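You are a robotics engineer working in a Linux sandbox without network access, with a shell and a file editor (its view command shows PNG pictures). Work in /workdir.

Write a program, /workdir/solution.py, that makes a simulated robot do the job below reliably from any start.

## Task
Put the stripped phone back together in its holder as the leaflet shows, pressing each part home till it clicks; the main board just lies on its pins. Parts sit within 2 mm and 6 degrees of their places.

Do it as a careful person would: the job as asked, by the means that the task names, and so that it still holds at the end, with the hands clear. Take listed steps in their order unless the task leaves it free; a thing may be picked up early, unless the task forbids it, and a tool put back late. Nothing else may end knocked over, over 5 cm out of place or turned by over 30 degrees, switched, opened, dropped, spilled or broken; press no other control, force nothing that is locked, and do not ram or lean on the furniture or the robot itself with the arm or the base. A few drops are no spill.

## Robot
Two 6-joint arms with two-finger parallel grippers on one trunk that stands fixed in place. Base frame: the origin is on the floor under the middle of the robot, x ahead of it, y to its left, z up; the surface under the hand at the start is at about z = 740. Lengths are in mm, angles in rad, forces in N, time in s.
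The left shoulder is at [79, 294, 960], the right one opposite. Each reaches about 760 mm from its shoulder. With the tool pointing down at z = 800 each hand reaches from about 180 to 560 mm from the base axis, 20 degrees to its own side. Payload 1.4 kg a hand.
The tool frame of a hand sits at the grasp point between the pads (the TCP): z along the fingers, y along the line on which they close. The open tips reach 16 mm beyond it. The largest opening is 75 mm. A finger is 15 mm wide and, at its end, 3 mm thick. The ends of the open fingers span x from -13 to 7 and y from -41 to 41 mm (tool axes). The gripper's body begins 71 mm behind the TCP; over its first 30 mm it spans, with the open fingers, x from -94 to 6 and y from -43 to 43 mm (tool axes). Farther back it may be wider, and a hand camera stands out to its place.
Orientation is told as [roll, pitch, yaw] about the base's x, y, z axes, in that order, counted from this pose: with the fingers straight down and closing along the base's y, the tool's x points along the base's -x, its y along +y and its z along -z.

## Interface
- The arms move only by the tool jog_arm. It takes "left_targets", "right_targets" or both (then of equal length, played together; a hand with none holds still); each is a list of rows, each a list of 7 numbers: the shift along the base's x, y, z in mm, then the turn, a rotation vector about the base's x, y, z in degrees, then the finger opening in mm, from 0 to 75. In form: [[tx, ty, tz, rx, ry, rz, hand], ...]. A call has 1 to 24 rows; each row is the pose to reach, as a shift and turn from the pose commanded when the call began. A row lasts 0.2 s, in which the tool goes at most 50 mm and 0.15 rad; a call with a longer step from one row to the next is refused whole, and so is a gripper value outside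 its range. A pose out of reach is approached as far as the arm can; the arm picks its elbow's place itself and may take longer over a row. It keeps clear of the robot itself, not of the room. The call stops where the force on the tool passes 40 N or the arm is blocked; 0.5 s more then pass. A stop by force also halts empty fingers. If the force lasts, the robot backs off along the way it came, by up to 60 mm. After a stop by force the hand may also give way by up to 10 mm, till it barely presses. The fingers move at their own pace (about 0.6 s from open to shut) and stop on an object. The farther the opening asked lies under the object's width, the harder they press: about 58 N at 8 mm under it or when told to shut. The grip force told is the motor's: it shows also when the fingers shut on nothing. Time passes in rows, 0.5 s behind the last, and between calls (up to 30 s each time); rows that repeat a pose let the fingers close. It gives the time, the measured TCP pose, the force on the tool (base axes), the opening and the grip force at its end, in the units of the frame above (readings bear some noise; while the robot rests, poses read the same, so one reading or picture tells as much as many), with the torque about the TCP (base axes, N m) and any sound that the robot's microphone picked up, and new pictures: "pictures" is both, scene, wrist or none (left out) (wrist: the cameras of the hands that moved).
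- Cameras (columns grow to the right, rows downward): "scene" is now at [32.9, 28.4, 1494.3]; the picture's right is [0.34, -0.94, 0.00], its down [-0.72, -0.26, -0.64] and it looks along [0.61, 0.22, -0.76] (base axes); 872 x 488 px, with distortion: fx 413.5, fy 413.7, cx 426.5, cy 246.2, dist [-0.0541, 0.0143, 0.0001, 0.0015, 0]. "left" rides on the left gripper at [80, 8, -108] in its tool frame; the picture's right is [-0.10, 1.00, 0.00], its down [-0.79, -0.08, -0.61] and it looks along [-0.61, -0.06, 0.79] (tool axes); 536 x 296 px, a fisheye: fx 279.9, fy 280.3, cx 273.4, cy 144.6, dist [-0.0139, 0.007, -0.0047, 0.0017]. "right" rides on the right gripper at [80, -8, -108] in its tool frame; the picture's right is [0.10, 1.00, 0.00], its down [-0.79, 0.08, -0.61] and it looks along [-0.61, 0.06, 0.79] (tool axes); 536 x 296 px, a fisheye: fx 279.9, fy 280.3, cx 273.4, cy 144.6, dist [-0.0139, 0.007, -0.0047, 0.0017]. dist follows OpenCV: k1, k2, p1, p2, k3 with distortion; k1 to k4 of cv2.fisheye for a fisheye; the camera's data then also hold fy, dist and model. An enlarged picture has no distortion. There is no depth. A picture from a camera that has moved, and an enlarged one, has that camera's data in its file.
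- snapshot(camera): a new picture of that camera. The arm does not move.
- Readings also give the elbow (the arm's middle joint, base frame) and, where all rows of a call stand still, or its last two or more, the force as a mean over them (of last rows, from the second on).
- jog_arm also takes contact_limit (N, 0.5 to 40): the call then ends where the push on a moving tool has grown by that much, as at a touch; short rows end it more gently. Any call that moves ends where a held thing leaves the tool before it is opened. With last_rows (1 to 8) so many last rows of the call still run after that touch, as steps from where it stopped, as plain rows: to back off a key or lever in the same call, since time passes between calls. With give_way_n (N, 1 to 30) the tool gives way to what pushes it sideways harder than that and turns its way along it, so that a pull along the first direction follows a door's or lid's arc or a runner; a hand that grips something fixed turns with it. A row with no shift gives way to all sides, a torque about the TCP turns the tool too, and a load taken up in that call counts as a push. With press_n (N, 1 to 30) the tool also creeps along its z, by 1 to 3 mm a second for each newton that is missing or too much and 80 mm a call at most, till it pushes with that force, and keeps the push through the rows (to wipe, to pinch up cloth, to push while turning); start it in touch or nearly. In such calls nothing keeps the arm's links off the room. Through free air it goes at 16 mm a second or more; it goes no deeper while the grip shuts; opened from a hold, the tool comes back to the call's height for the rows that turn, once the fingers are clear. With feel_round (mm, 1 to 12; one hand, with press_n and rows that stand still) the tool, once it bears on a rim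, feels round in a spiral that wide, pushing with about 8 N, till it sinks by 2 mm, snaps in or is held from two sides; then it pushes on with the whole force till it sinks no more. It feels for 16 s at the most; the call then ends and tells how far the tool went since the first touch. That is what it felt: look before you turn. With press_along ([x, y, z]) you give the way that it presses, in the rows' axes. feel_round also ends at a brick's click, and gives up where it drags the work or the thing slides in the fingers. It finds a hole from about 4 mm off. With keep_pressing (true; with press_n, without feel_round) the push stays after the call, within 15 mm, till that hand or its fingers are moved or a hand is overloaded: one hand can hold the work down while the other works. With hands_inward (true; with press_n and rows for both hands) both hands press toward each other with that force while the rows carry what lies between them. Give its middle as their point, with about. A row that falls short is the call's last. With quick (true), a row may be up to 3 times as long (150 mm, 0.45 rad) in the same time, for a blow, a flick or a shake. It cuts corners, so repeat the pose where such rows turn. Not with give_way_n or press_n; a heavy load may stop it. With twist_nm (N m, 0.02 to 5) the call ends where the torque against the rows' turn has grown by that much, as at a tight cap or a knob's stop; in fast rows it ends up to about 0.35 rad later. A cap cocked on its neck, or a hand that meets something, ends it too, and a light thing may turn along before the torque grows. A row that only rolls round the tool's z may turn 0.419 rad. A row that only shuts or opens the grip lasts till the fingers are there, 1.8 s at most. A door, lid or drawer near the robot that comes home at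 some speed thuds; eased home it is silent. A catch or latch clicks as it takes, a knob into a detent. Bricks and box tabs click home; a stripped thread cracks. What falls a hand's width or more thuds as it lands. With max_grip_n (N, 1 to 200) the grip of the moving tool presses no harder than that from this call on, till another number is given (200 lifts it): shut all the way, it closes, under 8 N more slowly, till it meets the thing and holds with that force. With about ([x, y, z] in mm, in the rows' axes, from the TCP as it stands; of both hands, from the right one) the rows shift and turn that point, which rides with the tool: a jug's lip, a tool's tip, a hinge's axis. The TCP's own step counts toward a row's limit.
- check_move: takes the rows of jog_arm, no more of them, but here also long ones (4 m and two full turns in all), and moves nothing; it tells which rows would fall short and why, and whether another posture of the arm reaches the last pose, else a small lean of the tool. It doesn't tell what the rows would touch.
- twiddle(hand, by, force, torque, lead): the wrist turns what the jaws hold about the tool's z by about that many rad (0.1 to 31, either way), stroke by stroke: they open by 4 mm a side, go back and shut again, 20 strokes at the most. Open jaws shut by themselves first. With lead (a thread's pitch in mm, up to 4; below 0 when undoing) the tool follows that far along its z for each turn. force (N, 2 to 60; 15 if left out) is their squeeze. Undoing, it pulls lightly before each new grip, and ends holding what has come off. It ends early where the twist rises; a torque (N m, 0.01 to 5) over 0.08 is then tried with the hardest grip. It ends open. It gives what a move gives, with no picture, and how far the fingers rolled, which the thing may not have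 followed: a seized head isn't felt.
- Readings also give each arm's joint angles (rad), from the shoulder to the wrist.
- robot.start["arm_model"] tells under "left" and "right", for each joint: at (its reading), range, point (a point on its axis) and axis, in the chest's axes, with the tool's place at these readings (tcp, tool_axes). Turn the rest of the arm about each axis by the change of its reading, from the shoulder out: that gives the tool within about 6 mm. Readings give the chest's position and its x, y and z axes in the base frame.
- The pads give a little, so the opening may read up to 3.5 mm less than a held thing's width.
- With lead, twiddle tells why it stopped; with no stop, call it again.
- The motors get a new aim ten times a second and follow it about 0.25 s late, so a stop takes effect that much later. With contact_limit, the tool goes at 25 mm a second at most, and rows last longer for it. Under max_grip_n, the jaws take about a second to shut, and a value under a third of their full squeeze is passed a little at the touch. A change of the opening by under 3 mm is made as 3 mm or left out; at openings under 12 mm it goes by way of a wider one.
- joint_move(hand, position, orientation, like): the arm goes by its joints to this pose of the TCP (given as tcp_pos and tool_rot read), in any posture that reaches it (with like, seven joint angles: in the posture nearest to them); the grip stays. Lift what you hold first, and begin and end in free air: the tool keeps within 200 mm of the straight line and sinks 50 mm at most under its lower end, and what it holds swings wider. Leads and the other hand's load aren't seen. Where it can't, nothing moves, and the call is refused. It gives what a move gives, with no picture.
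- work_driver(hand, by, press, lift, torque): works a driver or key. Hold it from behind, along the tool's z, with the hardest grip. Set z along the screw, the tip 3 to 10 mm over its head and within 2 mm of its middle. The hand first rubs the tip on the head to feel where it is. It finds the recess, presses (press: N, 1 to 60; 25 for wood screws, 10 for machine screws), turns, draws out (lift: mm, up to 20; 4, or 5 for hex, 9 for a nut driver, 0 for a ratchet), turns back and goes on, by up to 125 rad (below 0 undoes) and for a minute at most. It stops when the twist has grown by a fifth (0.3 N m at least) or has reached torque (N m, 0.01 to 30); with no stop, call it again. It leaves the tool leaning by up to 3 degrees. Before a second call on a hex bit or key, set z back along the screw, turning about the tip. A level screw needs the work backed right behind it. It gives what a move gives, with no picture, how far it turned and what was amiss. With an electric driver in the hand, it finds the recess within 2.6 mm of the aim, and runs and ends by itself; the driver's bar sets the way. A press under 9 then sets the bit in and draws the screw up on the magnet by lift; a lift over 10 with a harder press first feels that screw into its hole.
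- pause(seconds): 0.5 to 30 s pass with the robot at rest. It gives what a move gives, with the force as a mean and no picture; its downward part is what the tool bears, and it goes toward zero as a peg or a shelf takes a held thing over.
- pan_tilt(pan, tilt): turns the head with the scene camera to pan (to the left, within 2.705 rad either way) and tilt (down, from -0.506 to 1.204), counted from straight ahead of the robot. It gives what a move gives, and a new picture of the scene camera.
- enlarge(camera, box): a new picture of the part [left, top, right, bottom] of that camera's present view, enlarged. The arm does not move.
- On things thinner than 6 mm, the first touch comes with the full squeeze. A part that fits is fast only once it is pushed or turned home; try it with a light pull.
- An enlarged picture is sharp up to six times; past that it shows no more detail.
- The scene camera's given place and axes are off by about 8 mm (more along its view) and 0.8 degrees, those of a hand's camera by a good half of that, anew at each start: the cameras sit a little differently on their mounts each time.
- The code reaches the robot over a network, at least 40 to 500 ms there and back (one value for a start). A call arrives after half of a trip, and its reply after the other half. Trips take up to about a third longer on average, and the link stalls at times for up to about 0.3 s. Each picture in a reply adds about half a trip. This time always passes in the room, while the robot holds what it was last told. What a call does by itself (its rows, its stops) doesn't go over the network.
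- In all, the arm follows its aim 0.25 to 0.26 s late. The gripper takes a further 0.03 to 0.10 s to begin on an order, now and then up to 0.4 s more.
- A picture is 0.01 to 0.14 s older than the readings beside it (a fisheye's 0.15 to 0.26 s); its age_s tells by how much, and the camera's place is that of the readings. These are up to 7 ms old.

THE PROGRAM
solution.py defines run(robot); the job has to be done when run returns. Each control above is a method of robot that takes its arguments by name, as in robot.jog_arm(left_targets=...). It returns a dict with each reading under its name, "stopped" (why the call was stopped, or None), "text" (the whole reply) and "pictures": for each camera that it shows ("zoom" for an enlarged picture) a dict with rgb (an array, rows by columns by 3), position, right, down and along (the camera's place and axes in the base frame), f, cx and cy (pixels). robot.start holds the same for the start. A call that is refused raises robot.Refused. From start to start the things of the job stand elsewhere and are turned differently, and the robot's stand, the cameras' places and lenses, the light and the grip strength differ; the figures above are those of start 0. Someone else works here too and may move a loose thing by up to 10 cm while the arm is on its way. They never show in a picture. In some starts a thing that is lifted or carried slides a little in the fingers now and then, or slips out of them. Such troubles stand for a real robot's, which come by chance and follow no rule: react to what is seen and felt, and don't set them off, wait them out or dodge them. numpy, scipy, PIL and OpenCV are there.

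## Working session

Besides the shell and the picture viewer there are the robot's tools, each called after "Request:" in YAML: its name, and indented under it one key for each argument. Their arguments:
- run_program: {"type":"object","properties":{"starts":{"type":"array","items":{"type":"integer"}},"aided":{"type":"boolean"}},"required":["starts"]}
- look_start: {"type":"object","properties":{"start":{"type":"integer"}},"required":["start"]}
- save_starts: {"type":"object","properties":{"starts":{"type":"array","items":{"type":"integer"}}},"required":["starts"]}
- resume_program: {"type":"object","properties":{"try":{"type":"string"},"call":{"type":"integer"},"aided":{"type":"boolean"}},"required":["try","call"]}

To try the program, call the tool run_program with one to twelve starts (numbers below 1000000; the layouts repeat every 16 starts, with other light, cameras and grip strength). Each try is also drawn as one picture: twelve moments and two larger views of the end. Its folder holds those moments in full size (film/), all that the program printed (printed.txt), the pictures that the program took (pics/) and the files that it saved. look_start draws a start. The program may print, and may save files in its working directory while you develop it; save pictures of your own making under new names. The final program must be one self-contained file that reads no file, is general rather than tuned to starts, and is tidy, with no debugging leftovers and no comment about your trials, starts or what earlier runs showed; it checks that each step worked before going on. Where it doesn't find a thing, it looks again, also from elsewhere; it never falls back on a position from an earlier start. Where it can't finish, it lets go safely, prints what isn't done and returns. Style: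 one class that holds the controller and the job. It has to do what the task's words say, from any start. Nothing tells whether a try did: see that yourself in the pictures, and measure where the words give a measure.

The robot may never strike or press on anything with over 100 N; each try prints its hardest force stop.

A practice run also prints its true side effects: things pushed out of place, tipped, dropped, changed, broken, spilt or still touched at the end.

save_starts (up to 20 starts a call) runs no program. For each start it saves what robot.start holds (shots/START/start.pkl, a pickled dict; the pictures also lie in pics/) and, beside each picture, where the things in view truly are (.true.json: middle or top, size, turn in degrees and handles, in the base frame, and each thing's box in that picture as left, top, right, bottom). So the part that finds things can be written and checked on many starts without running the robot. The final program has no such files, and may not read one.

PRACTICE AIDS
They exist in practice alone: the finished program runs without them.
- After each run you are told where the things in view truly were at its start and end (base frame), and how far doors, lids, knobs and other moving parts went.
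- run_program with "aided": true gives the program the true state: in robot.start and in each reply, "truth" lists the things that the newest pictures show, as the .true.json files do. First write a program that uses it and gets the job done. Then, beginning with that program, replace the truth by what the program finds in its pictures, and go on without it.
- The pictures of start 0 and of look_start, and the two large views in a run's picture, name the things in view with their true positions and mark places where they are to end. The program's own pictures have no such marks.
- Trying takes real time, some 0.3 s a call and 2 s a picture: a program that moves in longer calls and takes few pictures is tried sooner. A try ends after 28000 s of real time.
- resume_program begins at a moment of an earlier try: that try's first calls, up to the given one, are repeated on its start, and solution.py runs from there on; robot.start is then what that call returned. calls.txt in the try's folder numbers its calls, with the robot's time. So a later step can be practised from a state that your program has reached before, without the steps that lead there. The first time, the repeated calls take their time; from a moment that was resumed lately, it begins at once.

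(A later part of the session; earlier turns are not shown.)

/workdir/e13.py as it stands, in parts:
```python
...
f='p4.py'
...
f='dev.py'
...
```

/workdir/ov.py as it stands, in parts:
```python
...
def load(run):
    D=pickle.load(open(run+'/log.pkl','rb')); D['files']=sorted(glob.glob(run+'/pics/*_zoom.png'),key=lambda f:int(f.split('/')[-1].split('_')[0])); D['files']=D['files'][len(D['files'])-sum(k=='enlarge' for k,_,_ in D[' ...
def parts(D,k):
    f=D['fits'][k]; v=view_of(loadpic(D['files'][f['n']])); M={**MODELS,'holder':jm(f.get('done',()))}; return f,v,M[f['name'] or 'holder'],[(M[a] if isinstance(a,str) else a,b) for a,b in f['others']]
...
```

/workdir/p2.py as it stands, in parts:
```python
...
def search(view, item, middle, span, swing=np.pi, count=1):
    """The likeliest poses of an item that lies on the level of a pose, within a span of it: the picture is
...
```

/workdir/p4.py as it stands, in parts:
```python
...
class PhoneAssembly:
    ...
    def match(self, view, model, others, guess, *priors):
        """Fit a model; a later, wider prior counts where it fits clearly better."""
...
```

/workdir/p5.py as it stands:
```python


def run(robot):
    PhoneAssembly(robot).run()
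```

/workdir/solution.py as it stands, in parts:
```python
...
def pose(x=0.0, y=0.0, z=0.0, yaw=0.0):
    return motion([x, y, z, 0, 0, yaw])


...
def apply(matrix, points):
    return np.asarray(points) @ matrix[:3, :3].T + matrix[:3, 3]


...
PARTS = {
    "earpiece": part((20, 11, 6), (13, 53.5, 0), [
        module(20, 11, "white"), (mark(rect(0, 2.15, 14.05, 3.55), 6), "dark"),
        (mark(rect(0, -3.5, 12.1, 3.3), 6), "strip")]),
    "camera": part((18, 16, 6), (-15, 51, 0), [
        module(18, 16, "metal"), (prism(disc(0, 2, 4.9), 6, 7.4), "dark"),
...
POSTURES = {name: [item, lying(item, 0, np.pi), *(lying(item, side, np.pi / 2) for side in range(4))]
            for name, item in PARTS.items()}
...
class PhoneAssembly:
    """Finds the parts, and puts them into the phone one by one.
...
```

```bash
cd /workdir
cat > wk.py <<'E'
import sys,re
for l in open(f'runs/{sys.argv[1]}/notes.txt'):
    if re.search('WRECK|PLAN|SPOTTED|FOUND|LAID|GAVE|^With|STOPPED|HEARD',l):
        l=re.sub(r'cpu [\d.]+','',l); l=re.sub(r'(-?\d+)\.\d\b',r'\1',l); l=l.replace("'true', ",'').replace('(true ','(')
        if len(sys.argv)>2 and not int(sys.argv[2])<=int((re.match(r'\[(\d+)',l) or [0,last])[1])<=int(sys.argv[3]):
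            last=(re.match(r'\[(\d+)',l) or [0,last])[1] if 'last' in dir() else 0; continue
        last=(re.match(r'\[(\d+)',l) or [0,last if 'last' in dir() else 0])[1]
        print(re.sub(r' \d+s\]',']',l).rstrip()[:150])
E
sed -i '1a last=0' wk.py; python3 wk.py 041_start13 | grep -v HEARD | cut -c1-130
```

```text
[35] WRECK earpiece right 0 42 1.70 drop 14.54 to [155 -82 -10 -52 -90 90]
[38] SPOTTED earpiece 0 [106 69 -22 -0 -0 12] tilt 0 ([600, -130, 757] -78.00 0 [754, 760])
[77] LAID ([453, -174, 751] 35.00 90 [746, 757])
[79] WRECK earpiece right 180 -18 0.00 drop 4.39 to [160 -80 -23 -0 88 -156]
[84] SPOTTED earpiece 2 [150 -80 -30 0 0 124] tilt 0 ([453, -174, 751] 35.00 90 [746, 757])
[102] LAID ([446, -181, 749] 92.00 180 [746, 752])
[102] PLAN earpiece right 90 -42 0.39 posture 1 LANDS 5 from [160 -80 -30 -0 -0 -180] to [172 -69 -19 104 37 -104]
[106] SPOTTED earpiece 4 [156 -84 -32 34 9 -1] tilt 36 ([446, -181, 749] 92.00 180 [746, 752])
[106] PLAN earpiece right 0 -30 0.06 posture 4  from [156 -84 -32 34 9 -1] to [160 -80 -30 0 0 -60]
[110] SPOTTED earpiece 1 [157 -86 -32 -0 -0 1] tilt 1 ([446, -181, 749] 92.00 180 [746, 752])
[110] PLAN earpiece right 90 -42 2.33 posture 1 LANDS 5 from [157 -86 -32 0 -1 -178] to [172 -69 -19 104 37 -104]
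[113] SPOTTED earpiece 1 [157 -87 -32 0 -1 -178] tilt 1 ([446, -181, 749] 92.00 180 [746, 752])
[133] LAID ([460, -193, 756] -47.00 90 [746, 766])
[133] PLAN earpiece right 270 -18 -0.09 posture 5 LANDS 0 from [170 -71 -30 0 0 40] to [170 -76 -27 10 -60 18]
[136] SPOTTED earpiece 5 [169 -73 -32 -2 3 42] tilt 4 ([460, -193, 756] -47.00 90 [746, 766])
[153] LAID ([451, -182, 749] -69.00 0 [746, 752])
[153] PLAN earpiece right 0 30 0.71 posture 0  from [160 -80 -30 0 0 20] to [13 53 0 0 0 0]
[156] SPOTTED earpiece 0 [159 -80 -30 0 0 20] tilt 0 ([451, -182, 749] -69.00 0 [746, 752])
[190] WRECK camera left 0 42 1.58 drop 12.04 to [-134 -86 -10 -37 104 -104]
[195] SPOTTED camera 0 [-105 64 -22 -0 0 -17] tilt 0 ([595, 80, 758] -108.00 0 [754, 762])
[228] LAID ([446, 107, 754] 131.00 90 [746, 762])
[228] WRECK camera left 180 -18 -0.13 drop 1.82 to [160 -80 -26 -42 -50 90]
[233] SPOTTED camera 2 [-133 -88 -33 0 1 -139] tilt 1 ([446, 107, 754] 131.00 90 [746, 762])
[249] LAID ([449, -171, 750] 11.00 180 [746, 754])
[249] PLAN camera right 0 -42 0.59 posture 1 LANDS 2 from [160 -80 -30 0 0 -80] to [173 -72 -17 80 -46 -46]
[254] SPOTTED camera 1 [147 -86 -33 0 -3 -78] tilt 3 ([449, -171, 750] 11.00 180 [746, 754])
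[254] PLAN camera right 0 -42 1.49 posture 1 LANDS 2 from [147 -86 -33 0 -3 -78] to [173 -72 -17 80 -46 -46]
[257] SPOTTED camera 1 [147 -86 -33 0 -3 -79] tilt 4 ([449, -171, 750] 11.00 180 [746, 754])
[274] LAID ([459, -191, 754] 36.00 90 [746, 762])
[274] PLAN camera right 0 -18 -0.09 posture 2 LANDS 0 from [169 -74 -30 0 -0 -60] to [168 -75 -25 55 -32 -54]
[277] SPOTTED camera 2 [169 -74 -36 6 -4 -54] tilt 7 ([459, -191, 754] 36.00 90 [746, 762])
[293] LAID ([448, -178, 750] 31.00 0 [746, 754])
[293] PLAN camera right 0 30 0.75 posture 0  from [160 -80 -30 0 0 -60] to [-15 51 0 0 0 0]
[296] SPOTTED camera 0 [155 -84 -30 0 0 120] tilt 0 ([448, -178, 750] 31.00 0 [746, 754])
[296] PLAN camera right 0 -14 -0.29 posture 0  from [155 -84 -30 0 0 120] to [160 -80 -30 0 0 0]
[301] SPOTTED camera 0 [154 -84 -30 -0 0 120] tilt 0 ([448, -178, 750] 31.00 0 [746, 754])
[317] LAID ([454, -182, 750] -90.00 0 [746, 754])
[317] PLAN camera right 0 30 0.75 posture 0  from [158 -80 -30 0 0 0] to [-15 51 0 0 0 0]
[320] SPOTTED camera 0 [158 -78 -30 0 0 0] tilt 0 ([454, -182, 750] -90.00 0 [746, 754])
[362] WRECK charging port right 90 42 1.58 drop 12.04 to [153 -85 -10 31 -86 31]
[365] SPOTTED charging port 0 [109 8 -22 0 -0 -69] tilt 0 ([540, -133, 757] -160.00 0 [754, 760])
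[393] LAID ([449, -173, 754] -49.00 90 [746, 762])
[393] WRECK charging port right 270 -18 -0.07 drop 1.82 to [160 -80 -26 10 -58 18]
[397] SPOTTED charging port 3 [150 -85 -30 0 0 41] tilt 0 ([449, -173, 754] -49.00 90 [746, 762])
[415] LAID ([451, -175, 749] 112.00 180 [746, 752])
[415] PLAN charging port right 90 -42 0.59 posture 1 LANDS 5 from [160 -80 -30 -0 -0 -160] to [170 -70 -17 104 37 -104]
[418] SPOTTED charging port 1 [151 -83 -33 -3 -2 -157] tilt 3 ([451, -175, 749] 112.00 180 [746, 752])
With the charging port: the fingers did not take it squarely.
[433] PLAN charging port right 90 -42 2.85 posture 1 LANDS 5 from [151 -83 -33 -1 2 22] to [170 -70 -17 104 37 -104]
[438] SPOTTED charging port 1 [151 -83 -32 -2 2 22] tilt 4 ([451, -175, 749] 112.00 180 [746, 752])
With the charging port: the hand does not line up.
[465] PLAN charging port right 90 -42 1.99 posture 1 LANDS 5 from [151 -83 -32 -2 2 22] to [170 -70 -17 104 37 -104]
[468] SPOTTED charging port 1 [151 -83 -31 -2 2 22] tilt 4 ([452, -175, 749] 112.00 180 [746, 752])
With the charging port: the hand does not line up.
[495] PLAN charging port right 90 -42 0.59 posture 1 LANDS 5 from [151 -83 -31 -2 2 22] to [170 -70 -17 104 37 -104]
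[498] SPOTTED charging port 1 [151 -83 -31 -3 3 21] tilt 5 ([452, -175, 749] 112.00 180 [746, 752])
With the charging port: the fingers did not take it squarely.
[510] PLAN charging port right 90 -42 0.78 posture 1 LANDS 5 from [151 -83 -31 -3 3 21] to [170 -70 -17 104 37 -104]
[513] SPOTTED charging port 1 [151 -83 -31 -6 4 21] tilt 8 ([452, -175, 749] 112.00 180 [746, 752])
With the charging port: the fingers did not take it squarely.
[527] PLAN charging port right 90 -42 1.37 posture 1 LANDS 5 from [151 -83 -31 -6 4 21] to [170 -70 -17 104 37 -104]
[530] SPOTTED charging port 1 [151 -83 -31 -5 4 22] tilt 7 ([452, -175, 749] 112.00 180 [746, 752])
[546] LAID ([460, -194, 754] 126.00 90 [746, 762])
[546] PLAN charging port right 270 -18 -0.03 posture 5 LANDS 0 from [168 -72 -30 0 0 40] to [168 -76 -25 10 -60 18]
[549] SPOTTED charging port 5 [171 -74 -30 0 0 36] tilt 0 ([460, -194, 754] 126.00 90 [746, 762])
[565] LAID ([453, -184, 749] 112.00 0 [746, 752])
[565] PLAN charging port right 90 2 0.15 posture 0  from [160 -80 -30 0 0 20] to [0 -52 0 0 0 0]
[569] SPOTTED charging port 0 [159 -80 -33 -2 -0 -158] tilt 2 ([453, -184, 749] 112.00 0 [746, 752])
[569] PLAN charging port right 90 2 3.15 posture 0  from [159 -80 -33 -2 -0 -158] to [0 -52 0 0 0 0]
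[573] SPOTTED charging port 0 [160 -80 -33 -1 -0 -158] tilt 1 ([453, -184, 749] 112.00 0 [746, 752])
[612] WRECK motor left 90 -42 0.85 drop 9.29 to [154 -82 -15 116 20 -116]
[616] SPOTTED motor 0 [-103 -56 -22 0 -0 -0] tilt 0 ([475, 80, 757] -90.00 0 [754, 760])
With the motor: the fingers did not take it squarely.
[626] WRECK motor left 90 -42 0.89 drop 9.29 to [154 -82 -15 116 20 -116]
With the motor: it is not where it was.
[635] FOUND motor 0  [-115 -55 -30 0 0 0] ([475, 90, 751] -109.00 28 [745, 757])
[635] WRECK motor left 270 42 1.68 drop 14.04 to [-135 -83 -10 31 86 -31]
[638] SPOTTED motor 0 [-110 -56 -32 -0 -28 -0] tilt 28 ([475, 90, 751] -109.00 28 [745, 757])
[638] NO WRECK motor
[638] PLAN motor left 270 -30 0.06 posture 0  from [-110 -56 -32 -0 -28 -0] to [-120 -80 -30 0 0 -20]
[641] SPOTTED motor 0 [-111 -56 -31 -1 -28 -0] tilt 29 ([475, 90, 751] -109.00 28 [745, 757])
[657] LAID ([450, 97, 749] -125.00 0 [746, 752])
[657] PLAN motor left 75 -14 -0.28 posture 0  from [-121 -82 -30 0 0 -19] to [-17 -52 0 0 0 0]
[661] SPOTTED motor 0 [-122 -81 -32 0 1 -19] tilt 2 ([450, 97, 749] -125.00 0 [746, 752])
[701] WRECK loudspeaker right 270 -42 0.74 drop 8.29 to [154 -84 -15 31 -86 31]
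[705] SPOTTED loudspeaker 0 [105 -51 -22 -0 0 25] tilt 0 ([481, -130, 757] -65.00 0 [754, 760])
[728] LAID ([437, -166, 749] 130.00 180 [746, 752])
[728] WRECK loudspeaker right 270 -18 -0.05 drop 2.85 to [159 -80 -25 10 -58 18]
[731] SPOTTED loudspeaker 1 [142 -96 -30 0 0 39] tilt 0 ([437, -166, 749] 130.00 180 [746, 752])
[731] PLAN loudspeaker right 90 -42 0.69 posture 1 LANDS 5 from [142 -96 -30 0 0 39] to [170 -71 -16 104 37 -104]
[735] SPOTTED loudspeaker 1 [141 -95 -30 0 -0 39] tilt 0 ([437, -166, 749] 130.00 180 [746, 752])
[752] LAID ([457, -189, 753] 131.00 90 [746, 760])
[752] PLAN loudspeaker right 270 -18 0.01 posture 5 LANDS 0 from [167 -73 -30 0 0 40] to [167 -77 -24 10 -60 18]
[755] SPOTTED loudspeaker 5 [165 -76 -30 0 0 41] tilt 0 ([457, -189, 753] 131.00 90 [746, 760])
[773] LAID ([453, -181, 749] 109.00 0 [746, 752])
[773] PLAN loudspeaker right 90 -2 0.02 posture 0  from [160 -80 -30 0 0 20] to [17 -51 0 0 0 0]
[777] SPOTTED loudspeaker 0 [159 -78 -30 -0 -0 -161] tilt 0 ([453, -181, 749] 109.00 0 [746, 752])
[777] PLAN loudspeaker right 90 -2 0.02 posture 0  from [159 -78 -30 -0 -0 -161] to [17 -51 0 0 0 0]
[782] SPOTTED loudspeaker 0 [158 -78 -30 -0 -0 -161] tilt 0 ([453, -181, 749] 109.00 0 [746, 752])
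[820] WRECK main board left 90 -42 1.18 drop 16.99 to [157 -80 9 134 23 -98]
[824] SPOTTED main board 0 [-179 -67 -22 -0 0 9] tilt 0 ([464, 155, 756] -80.00 0 [754, 758])
[844] LAID ([430, -167, 748] -48.00 180 [746, 750])
[844] PLAN main board right 90 -42 1.19 posture 1 LANDS 0 from [160 -80 -30 -0 -0 -160] to [175 -66 10 121 44 -88]
[849] SPOTTED main board 1 [142 -104 -30 -0 -0 -138] tilt 0 ([430, -167, 748] -48.00 180 [746, 750])
[849] PLAN main board right 90 -42 1.19 posture 1 LANDS 0 from [142 -104 -30 0 0 41] to [175 -66 10 121 44 -88]
[854] SPOTTED main board 1 [142 -104 -30 -0 0 41] tilt 0 ([430, -167, 748] -48.00 180 [746, 750])
[873] LAID ([459, -169, 748] -78.00 0 [746, 750])
[873] PLAN main board right 0 26 6.78 posture 0  from [160 -80 -30 0 0 40] to [0 28 2 0 0 0]
[877] SPOTTED main board 0 [144 -72 -30 0 0 12] tilt 0 ([459, -169, 748] -78.00 0 [746, 750])
[877] PLAN main board right 0 26 6.78 posture 0  from [144 -72 -30 0 0 12] to [0 28 2 0 0 0]
[880] SPOTTED main board 0 [144 -73 -30 -0 0 11] tilt 0 ([459, -169, 748] -78.00 0 [746, 750])
[907] WRECK shield left 0 42 1.53 drop 11.05 to [-134 -86 -10 -37 104 -104]
[911] SPOTTED shield 0 [-105 3 -22 0 0 32] tilt 0 ([536, 80, 756] -58.00 0 [754, 758])
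[939] LAID ([446, 105, 755] 126.00 90 [746, 764])
[939] WRECK shield left 180 -18 -0.14 drop 1.52 to [160 -79 -27 -42 -50 90]
[944] SPOTTED shield 2 [-134 -83 -33 -7 21 -142] tilt 17 ([446, 105, 755] 126.00 90 [746, 764])
[960] LAID ([450, -170, 748] 9.00 180 [746, 750])
[960] PLAN shield right 0 -42 1.85 posture 1 LANDS 2 from [160 -80 -30 0 0 -80] to [171 -73 -18 80 -46 -46]
[965] SPOTTED shield 0 [147 -85 -30 0 0 -80] tilt 0 ([450, -170, 748] 9.00 180 [746, 750])
[965] PLAN shield right 0 30 2.05 posture 0  from [147 -85 -30 0 0 99] to [0 28 4 0 0 0]
[969] SPOTTED shield 0 [147 -84 -30 0 0 99] tilt 0 ([450, -170, 748] 9.00 180 [746, 750])
[1043] PLAN shield right 0 30 0.71 posture 0  from [-0 29 6 0 -0 0] to [0 28 4 0 0 0]
[1046] SPOTTED shield 0 [-0 29 6 0 -0 0] tilt 0 ([561, -24, 785] -89.00 180 [783, 787])
[1100] PLAN shield right 0 30 0.71 posture 0  from [-0 29 6 0 -0 -0] to [0 28 4 0 0 0]
[1103] SPOTTED shield 0 [-0 29 6 0 -0 -0] tilt 0 ([561, -24, 785] -90.00 180 [783, 787])
[1168] PLAN shield right 0 30 0.71 posture 0  from [-0 29 6 0 -0 -0] to [0 28 4 0 0 0]
[1171] SPOTTED shield 0 [-0 29 6 0 -0 -0] tilt 0 ([562, -24, 785] -90.00 180 [783, 787])
[1257] PLAN shield right 0 30 0.71 posture 0  from [-0 29 6 0 -0 -0] to [0 28 4 0 0 0]
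[1260] SPOTTED shield 0 [0 29 6 0 -0 -1] tilt 0 ([561, -24, 785] -91.00 180 [783, 787])
[1323] PLAN shield right 0 30 0.71 posture 0  from [-0 29 6 0 -0 -0] to [0 28 4 0 0 0]
[1326] SPOTTED shield 0 [-0 29 6 0 -0 -0] tilt 0 ([562, -24, 785] -90.00 180 [783, 787])
[1389] PLAN shield right 0 30 0.71 posture 0  from [-0 29 6 0 -0 -0] to [0 28 4 0 0 0]
[1392] SPOTTED shield 0 [-0 29 6 0 -0 -0] tilt 0 ([562, -24, 785] -90.00 180 [783, 787])
[1448] GAVE UP shield
[1448] WRECK battery right 270 -42 1.46 drop 22.59 to [158 -81 15 37 -102 27]
[1452] SPOTTED battery 0 [186 28 -22 0 -0 -15] tilt 0 ([563, -209, 757] -106.00 0 [754, 761])
[1472] LAID ([436, -163, 749] 131.00 180 [746, 753])
[1472] PLAN battery right 90 -42 1.47 posture 1 LANDS 0 from [160 -80 -30 0 0 40] to [176 -65 15 121 44 -88]
[1476] SPOTTED battery 1 [138 -100 -30 0 0 41] tilt 0 ([436, -163, 749] 131.00 180 [746, 753])
[1476] PLAN battery right 90 -42 1.47 posture 1 LANDS 0 from [138 -100 -30 0 0 41] to [176 -65 15 121 44 -88]
[1479] SPOTTED battery 1 [139 -100 -30 0 0 41] tilt 0 ([436, -163, 749] 131.00 180 [746, 753])
[1497] LAID ([452, -180, 749] 130.00 0 [746, 753])
[1497] PLAN battery right 0 14 0.39 posture 0  from [160 -80 -30 0 0 40] to [0 -13 0 0 0 0]
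[1501] SPOTTED battery 0 [157 -82 -30 -0 -0 -139] tilt 0 ([452, -180, 749] 130.00 0 [746, 753])
[1501] PLAN battery right 90 -14 -0.29 posture 0  from [157 -82 -30 -0 -0 -139] to [160 -80 -30 0 0 0]
[1504] SPOTTED battery 0 [156 -83 -30 -0 -0 -139] tilt 0 ([452, -180, 749] 130.00 0 [746, 753])
[1520] LAID ([457, -185, 749] -92.00 0 [746, 753])
[1520] PLAN battery right 0 14 0.39 posture 0  from [161 -79 -30 0 0 -1] to [0 -13 0 0 0 0]
[1524] SPOTTED battery 0 [161 -78 -30 0 0 -1] tilt 0 ([457, -185, 749] -92.00 0 [746, 753])
[1564] NO WRECK back cover
[1564] PLAN back cover left 180 10 2.03 posture 0  from [-205 42 -30 0 0 172] to [-220 40 -30 0 0 60]
With the back cover: it is not where it was.
[1574] FOUND back cover 0  [-153 30 -30 0 0 172] ([564, 132, 751] 81.00 0 [746, 756])
[1574] PLAN back cover left 180 14 0.34 posture 0  from [-153 30 -30 0 0 172] to [-200 20 -30 -0 -0 -100]
[1577] SPOTTED back cover 0 [-156 29 -30 0 0 171] tilt 0 ([564, 132, 751] 81.00 0 [746, 756])
[1598] LAID ([558, 173, 751] 170.00 0 [746, 756])
[1598] PLAN back cover left 0 26 0.61 posture 0  from [-198 23 -30 -0 -0 -100] to [0 0 0 0 0 0]
[1602] SPOTTED back cover 0 [-200 23 -33 -0 -0 -100] tilt 0 ([558, 173, 751] 170.00 0 [746, 756])
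[1607] STOPPED stopped in row 6 (left hand): the force on the tool passed its limit at 40 N (the readings are from after the stop)
With the back cover: the left arm was stopped.
[1610] PLAN back cover left 0 26 1.39 posture 0  from [-200 23 -33 -0 -0 -100] to [0 0 0 0 0 0]
[1614] SPOTTED back cover 0 [-199 23 -33 -0 -0 -100] tilt 0 ([558, 173, 751] 170.00 0 [746, 756])
[1674] PLAN back cover right 0 14 0.40 posture 0  from [0 0 1 0 -0 -0] to [0 0 0 0 0 0]
[1679] SPOTTED back cover 0 [-0 0 1 0 0 -0] tilt 0 ([534, -25, 783] -90.00 1 [778, 789])
[1749] PLAN back cover right 0 18 0.43 posture 0  from [-0 0 1 0 -0 -0] to [0 0 0 0 0 0]
[1752] SPOTTED back cover 0 [-0 -0 1 0 0 0] tilt 0 ([534, -24, 783] -90.00 1 [778, 789])
[1809] PLAN back cover right 0 14 0.40 posture 0  from [-0 0 1 0 -0 0] to [0 0 0 0 0 0]
[1812] SPOTTED back cover 0 [0 1 1 0 0 -0] tilt 0 ([534, -24, 783] -90.00 0 [778, 789])
[1884] PLAN back cover right 0 18 0.43 posture 0  from [-0 0 1 0 -0 0] to [0 0 0 0 0 0]
[1887] SPOTTED back cover 0 [-0 -0 1 0 0 -0] tilt 0 ([534, -24, 783] -90.00 0 [778, 789])
[1952] PLAN back cover right 0 14 0.40 posture 0  from [-0 0 1 0 -0 -0] to [0 0 0 0 0 0]
[1955] SPOTTED back cover 0 [0 0 1 0 0 -0] tilt 0 ([534, -24, 783] -90.00 0 [778, 789])
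[2021] PLAN back cover right 0 14 0.43 posture 0  from [0 -0 1 0 -0 0] to [0 0 0 0 0 0]
[2024] SPOTTED back cover 0 [-0 -0 1 0 0 0] tilt 0 ([535, -24, 783] -90.00 0 [778, 789])
[2088] GAVE UP back cover
```

```bash
cd /workdir; nproc; cat > sv.py <<'E'
# offline: all vague spots with truth posture vs. result of current code
import pickle,sys,glob,time,json,cv2,numpy as np,multiprocessing as mp
import solution as S
from solution import *
def loadpic(f):
    d=json.load(open(f[:-4]+'.json')); d['rgb']=cv2.imread(f)[...,::-1].copy(); return d
def cases(pats,kind='spot'):
    out=[]
    for run in sorted(sum((glob.glob('runs/'+p) for p in pats),[])):
        L=pickle.load(open(run+'/log.pkl','rb')); F=sorted(glob.glob(run+'/pics/*_zoom.png'),key=lambda f:int(f.split('/')[-1].split('_')[0]))
        out+=[dict(e,run=run[5:],file=F[e['n']],files=F[e['n']-2:e['n']+1]) for e in L['extra'] if isinstance(e,dict) and e.get('kind')==kind]
    return out
def job(c):
    j=S.PhoneAssembly.__new__(S.PhoneAssembly); j.__dict__.update(pickle.loads(c['state'])); j.parts={n:POSTURES[n][k] for n,k in j.parts.items()}
    arm=[a for a in j.arms if a.name==c['arm']]; return j,arm and arm[0]
def tclass(c):
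    t=c['truth']['tilt']; return 0 if t<45 else 1 if t>135 else 2
def terr(j,c,place,item):
    b=apply(pose(*j.state[:4])@place@item.frame,[0,0,PARTS[c['name']].size[2]/2]); return b-c['truth']['centre']
if __name__=='__main__':
    import collections
    C=cases(sys.argv[1:]); print(len(C)); print(sorted(collections.Counter((c['name'],tclass(c)) for c in C).items()))
E
python3 sv.py '041*'; for s in 0 8 14; do echo == $s; grep -c . runs/041_start$s/notes.txt; python3 wk.py 041_start$s | grep "^With\|GAVE\|STOPPED" | cut -c1-100 | uniq -c; done
```

```text
2
228
[(('back cover', 0), 6), (('back cover', 1), 16), (('battery', 0), 6), (('battery', 1), 10), (('camera', 0), 8), (('camera', 1), 7), (('camera', 2), 7), (('charging port', 0), 4), (('charging port', 1), 7), (('charging port', 2), 8), (('earpiece', 0), 5), (('earpiece', 1), 12), (('earpiece', 2), 7), (('loudspeaker', 0), 3), (('loudspeaker', 1), 11), (('loudspeaker', 2), 5), (('main board', 0), 7), (('main board', 1), 23), (('motor', 0), 10), (('motor', 1), 12), (('motor', 2), 5), (('shield', 0), 17), (('shield', 1), 25), (('shield', 2), 7)]
== 0
1650
      1 With the motor: the fingers did not take it squarely.
      1 [718] STOPPED stopped in row 2 (left hand): the held thing left the tool; the commanded pose is now 
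      1 With the motor: the left arm was stopped.
      3 With the motor: the fingers did not take it squarely.
      1 [778] STOPPED stopped in row 1 (left hand): the held thing left the tool; the commanded pose is now 
      1 With the motor: the left arm was stopped.
      7 With the motor: the fingers did not take it squarely.
      1 [894] STOPPED stopped in row 3 (left hand): the held thing left the tool; the commanded pose is now 
      1 With the motor: the left arm was stopped.
      2 With the motor: the fingers did not take it squarely.
      1 With the motor: it is not where it was.
      1 With the loudspeaker: it is not where it was.
      1 With the main board: it is not where it was.
      7 With the main board: the fingers did not take it squarely.
      1 [1270] STOPPED stopped in row 2 (right hand): the force on the tool passed its limit at 40 N (the re
      1 With the main board: the right arm was stopped.
     27 With the main board: the fingers did not take it squarely.
      1 [1693] GAVE UP main board
      1 [1825] STOPPED stopped in row 5 (right hand): the arm was blocked (hand on something outside); the c
      1 With the shield: the right arm was stopped.
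      1 With the shield: the fingers did not take it squarely.
      5 With the shield: it is not where it was.
      4 With the shield: the fingers did not take it squarely.
      2 With the shield: it is not where it was.
      3 With the shield: the fingers did not take it squarely.
      1 [2074] GAVE UP shield
== 8
1881
      1 [69] STOPPED stopped in row 2 (right hand): the force on the tool passed its limit at 40 N (the read
      1 With the earpiece: it is not where it was.
      1 [235] STOPPED stopped in row 2 (left hand): the force on the tool passed its limit at 40 N (the read
      1 [254] STOPPED stopped in row 6 (left hand): the held thing left the tool; the commanded pose is now 
      1 With the camera: it has slipped out of the fingers.
      2 With the motor: it is not where it was.
      4 With the motor: the fingers did not take it squarely.
      2 With the motor: it is not where it was.
     23 With the loudspeaker: the fingers did not take it squarely.
      1 [1226] STOPPED stopped in row 4 (right hand): the held thing left the tool; the commanded pose is no
      1 With the loudspeaker: it has slipped out of the fingers.
      1 With the loudspeaker: it is not where it was.
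      2 With the loudspeaker: the fingers did not take it squarely.
      1 [1278] GAVE UP loudspeaker
      1 [1293] STOPPED stopped in row 14 (left hand): the held thing left the tool; the commanded pose is no
      1 With the main board: it has slipped out of the fingers.
     10 With the main board: it is not where it was.
      1 With the main board: it is out of reach.
      3 With the main board: it is not where it was.
      1 With the main board: it is out of reach.
      1 [1458] GAVE UP main board
      2 With the shield: the fingers did not take it squarely.
      1 [1593] STOPPED stopped in row 11 (right hand): the held thing left the tool; the commanded pose is n
      1 With the shield: it has slipped out of the fingers.
      2 With the shield: the fingers did not take it squarely.
      2 With the shield: it is not where it was.
      1 With the shield: the fingers did not take it squarely.
      1 With the shield: it is not where it was.
      2 With the shield: the fingers did not take it squarely.
      2 With the shield: it is not where it was.
      1 [1815] GAVE UP shield
      3 With the battery: it is not where it was.
      1 With the back cover: it is not where it was.
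== 14
1499
      3 With the motor: it is not where it was.
      7 With the motor: the fingers did not take it squarely.
      1 [783] STOPPED stopped in row 5 (right hand): the held thing left the tool; the commanded pose is now
      1 With the motor: it has slipped out of the fingers.
      4 With the main board: it is out of reach.
      1 With the main board: the fingers did not take it squarely.
      1 [1901] GAVE UP shield
```

```bash
cd /workdir; ls; wc -l p1.py p2.py p3.py p4.py p5.py; cat mk.sh
```

```text
an4.py
an4b.py
an5.py
an6.py
ba.py
ba2.py
ba2_poses.pkl
ba_poses.pkl
bo.py
bv.py
cal1.py
cal2.py
cl.py
cl2.py
cs.py
db.pkl
db.py
db2.py
dev.py
devlib.py
dr.py
dt.py
dv.py
e1.py
e11.py
e12.py
e13.py
e14.py
e2.py
e3.py
e4.py
e5.py
ed.py
ev.sh
fg.py
fg2.py
fm.py
fm0.pkl
fm1.pkl
fm2.pkl
fm2.py
fm3.pkl
fm3.py
fm4.py
fm5.pkl
fm5.py
fv.py
geo.py
gs.py
he.py
hs.py
id1.pkl
id1.py
id2.py
id3.py
ikt.py
jl.py
jm.py
kin.py
last.py
lg.py
mk.sh
mount.pkl
mv.py
obs.pkl
obs5.pkl
off.py
ov.py
p1.py
p1_old.py
p1_v10.py
p1_v5.py
p1_v7.py
p1_v8.py
p1_v9.py
p2.py
p2_v10.py
p2_v5.py
p2_v6.py
p2_v7.py
p2_v8.py
p2_v9.py
p3.py
p3_v10.py
p4.py
p4_old.py
p4_v10.py
p4_v2.py
p4_v3.py
p4_v4.py
p4_v5.py
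p4_v7.py
p4_v8.py
p4_v9.py
p5.py
pa.py
pg.py
pics
plot.py
pm0.py
pr.py
pt.py
pt2.py
pu.py
reach.py
rel.py
rf.py
rl2.py
runs
rx.py
ry.py
shots
sl.py
sn.py
solution.py
solution_v10.py
sp.py
st.py
start0
sv.py
t1.py
t10.py
t2.py
t3.py
t4.py
t5.py
t6.py
t7.py
t8.py
t9.py
td.py
tpl0.txt
tpl1.txt
tpl2.txt
tpl3.txt
tpl4.txt
tpl5.txt
tr.py
ts.py
tx.py
view.py
vt.py
vt1.py
vt2.py
vt3.py
vt4.py
wk.py
x0.py
x1.py
x2.py
x3.py
x4.py
x5.py
x6.py
x7.py
x8.py
  327 p1.py
  261 p2.py
   58 p3.py
  932 p4.py
    4 p5.py
 1582 total
#!/bin/sh
# mk.sh [experiment [run call]]: build solution.py; without argument the final program
if [ -n "$1" ]; then cat p1.py p2.py p3.py p4.py dev.py $1 > solution.py; else cat p1.py p2.py p3.py p4.py p5.py > solution.py; fi
if [ -n "$2" ]; then python3 -c "
import pickle,base64
c=pickle.load(open('runs/$2/log.pkl','rb'))['cks'][$3]
s=open('solution.py').read().replace(\"CHECKPOINT = ''\",'CHECKPOINT = '+repr(base64.b64encode(c).decode())); open('solution.py','w').write(s)"; fi
python3 -c "import solution"
```

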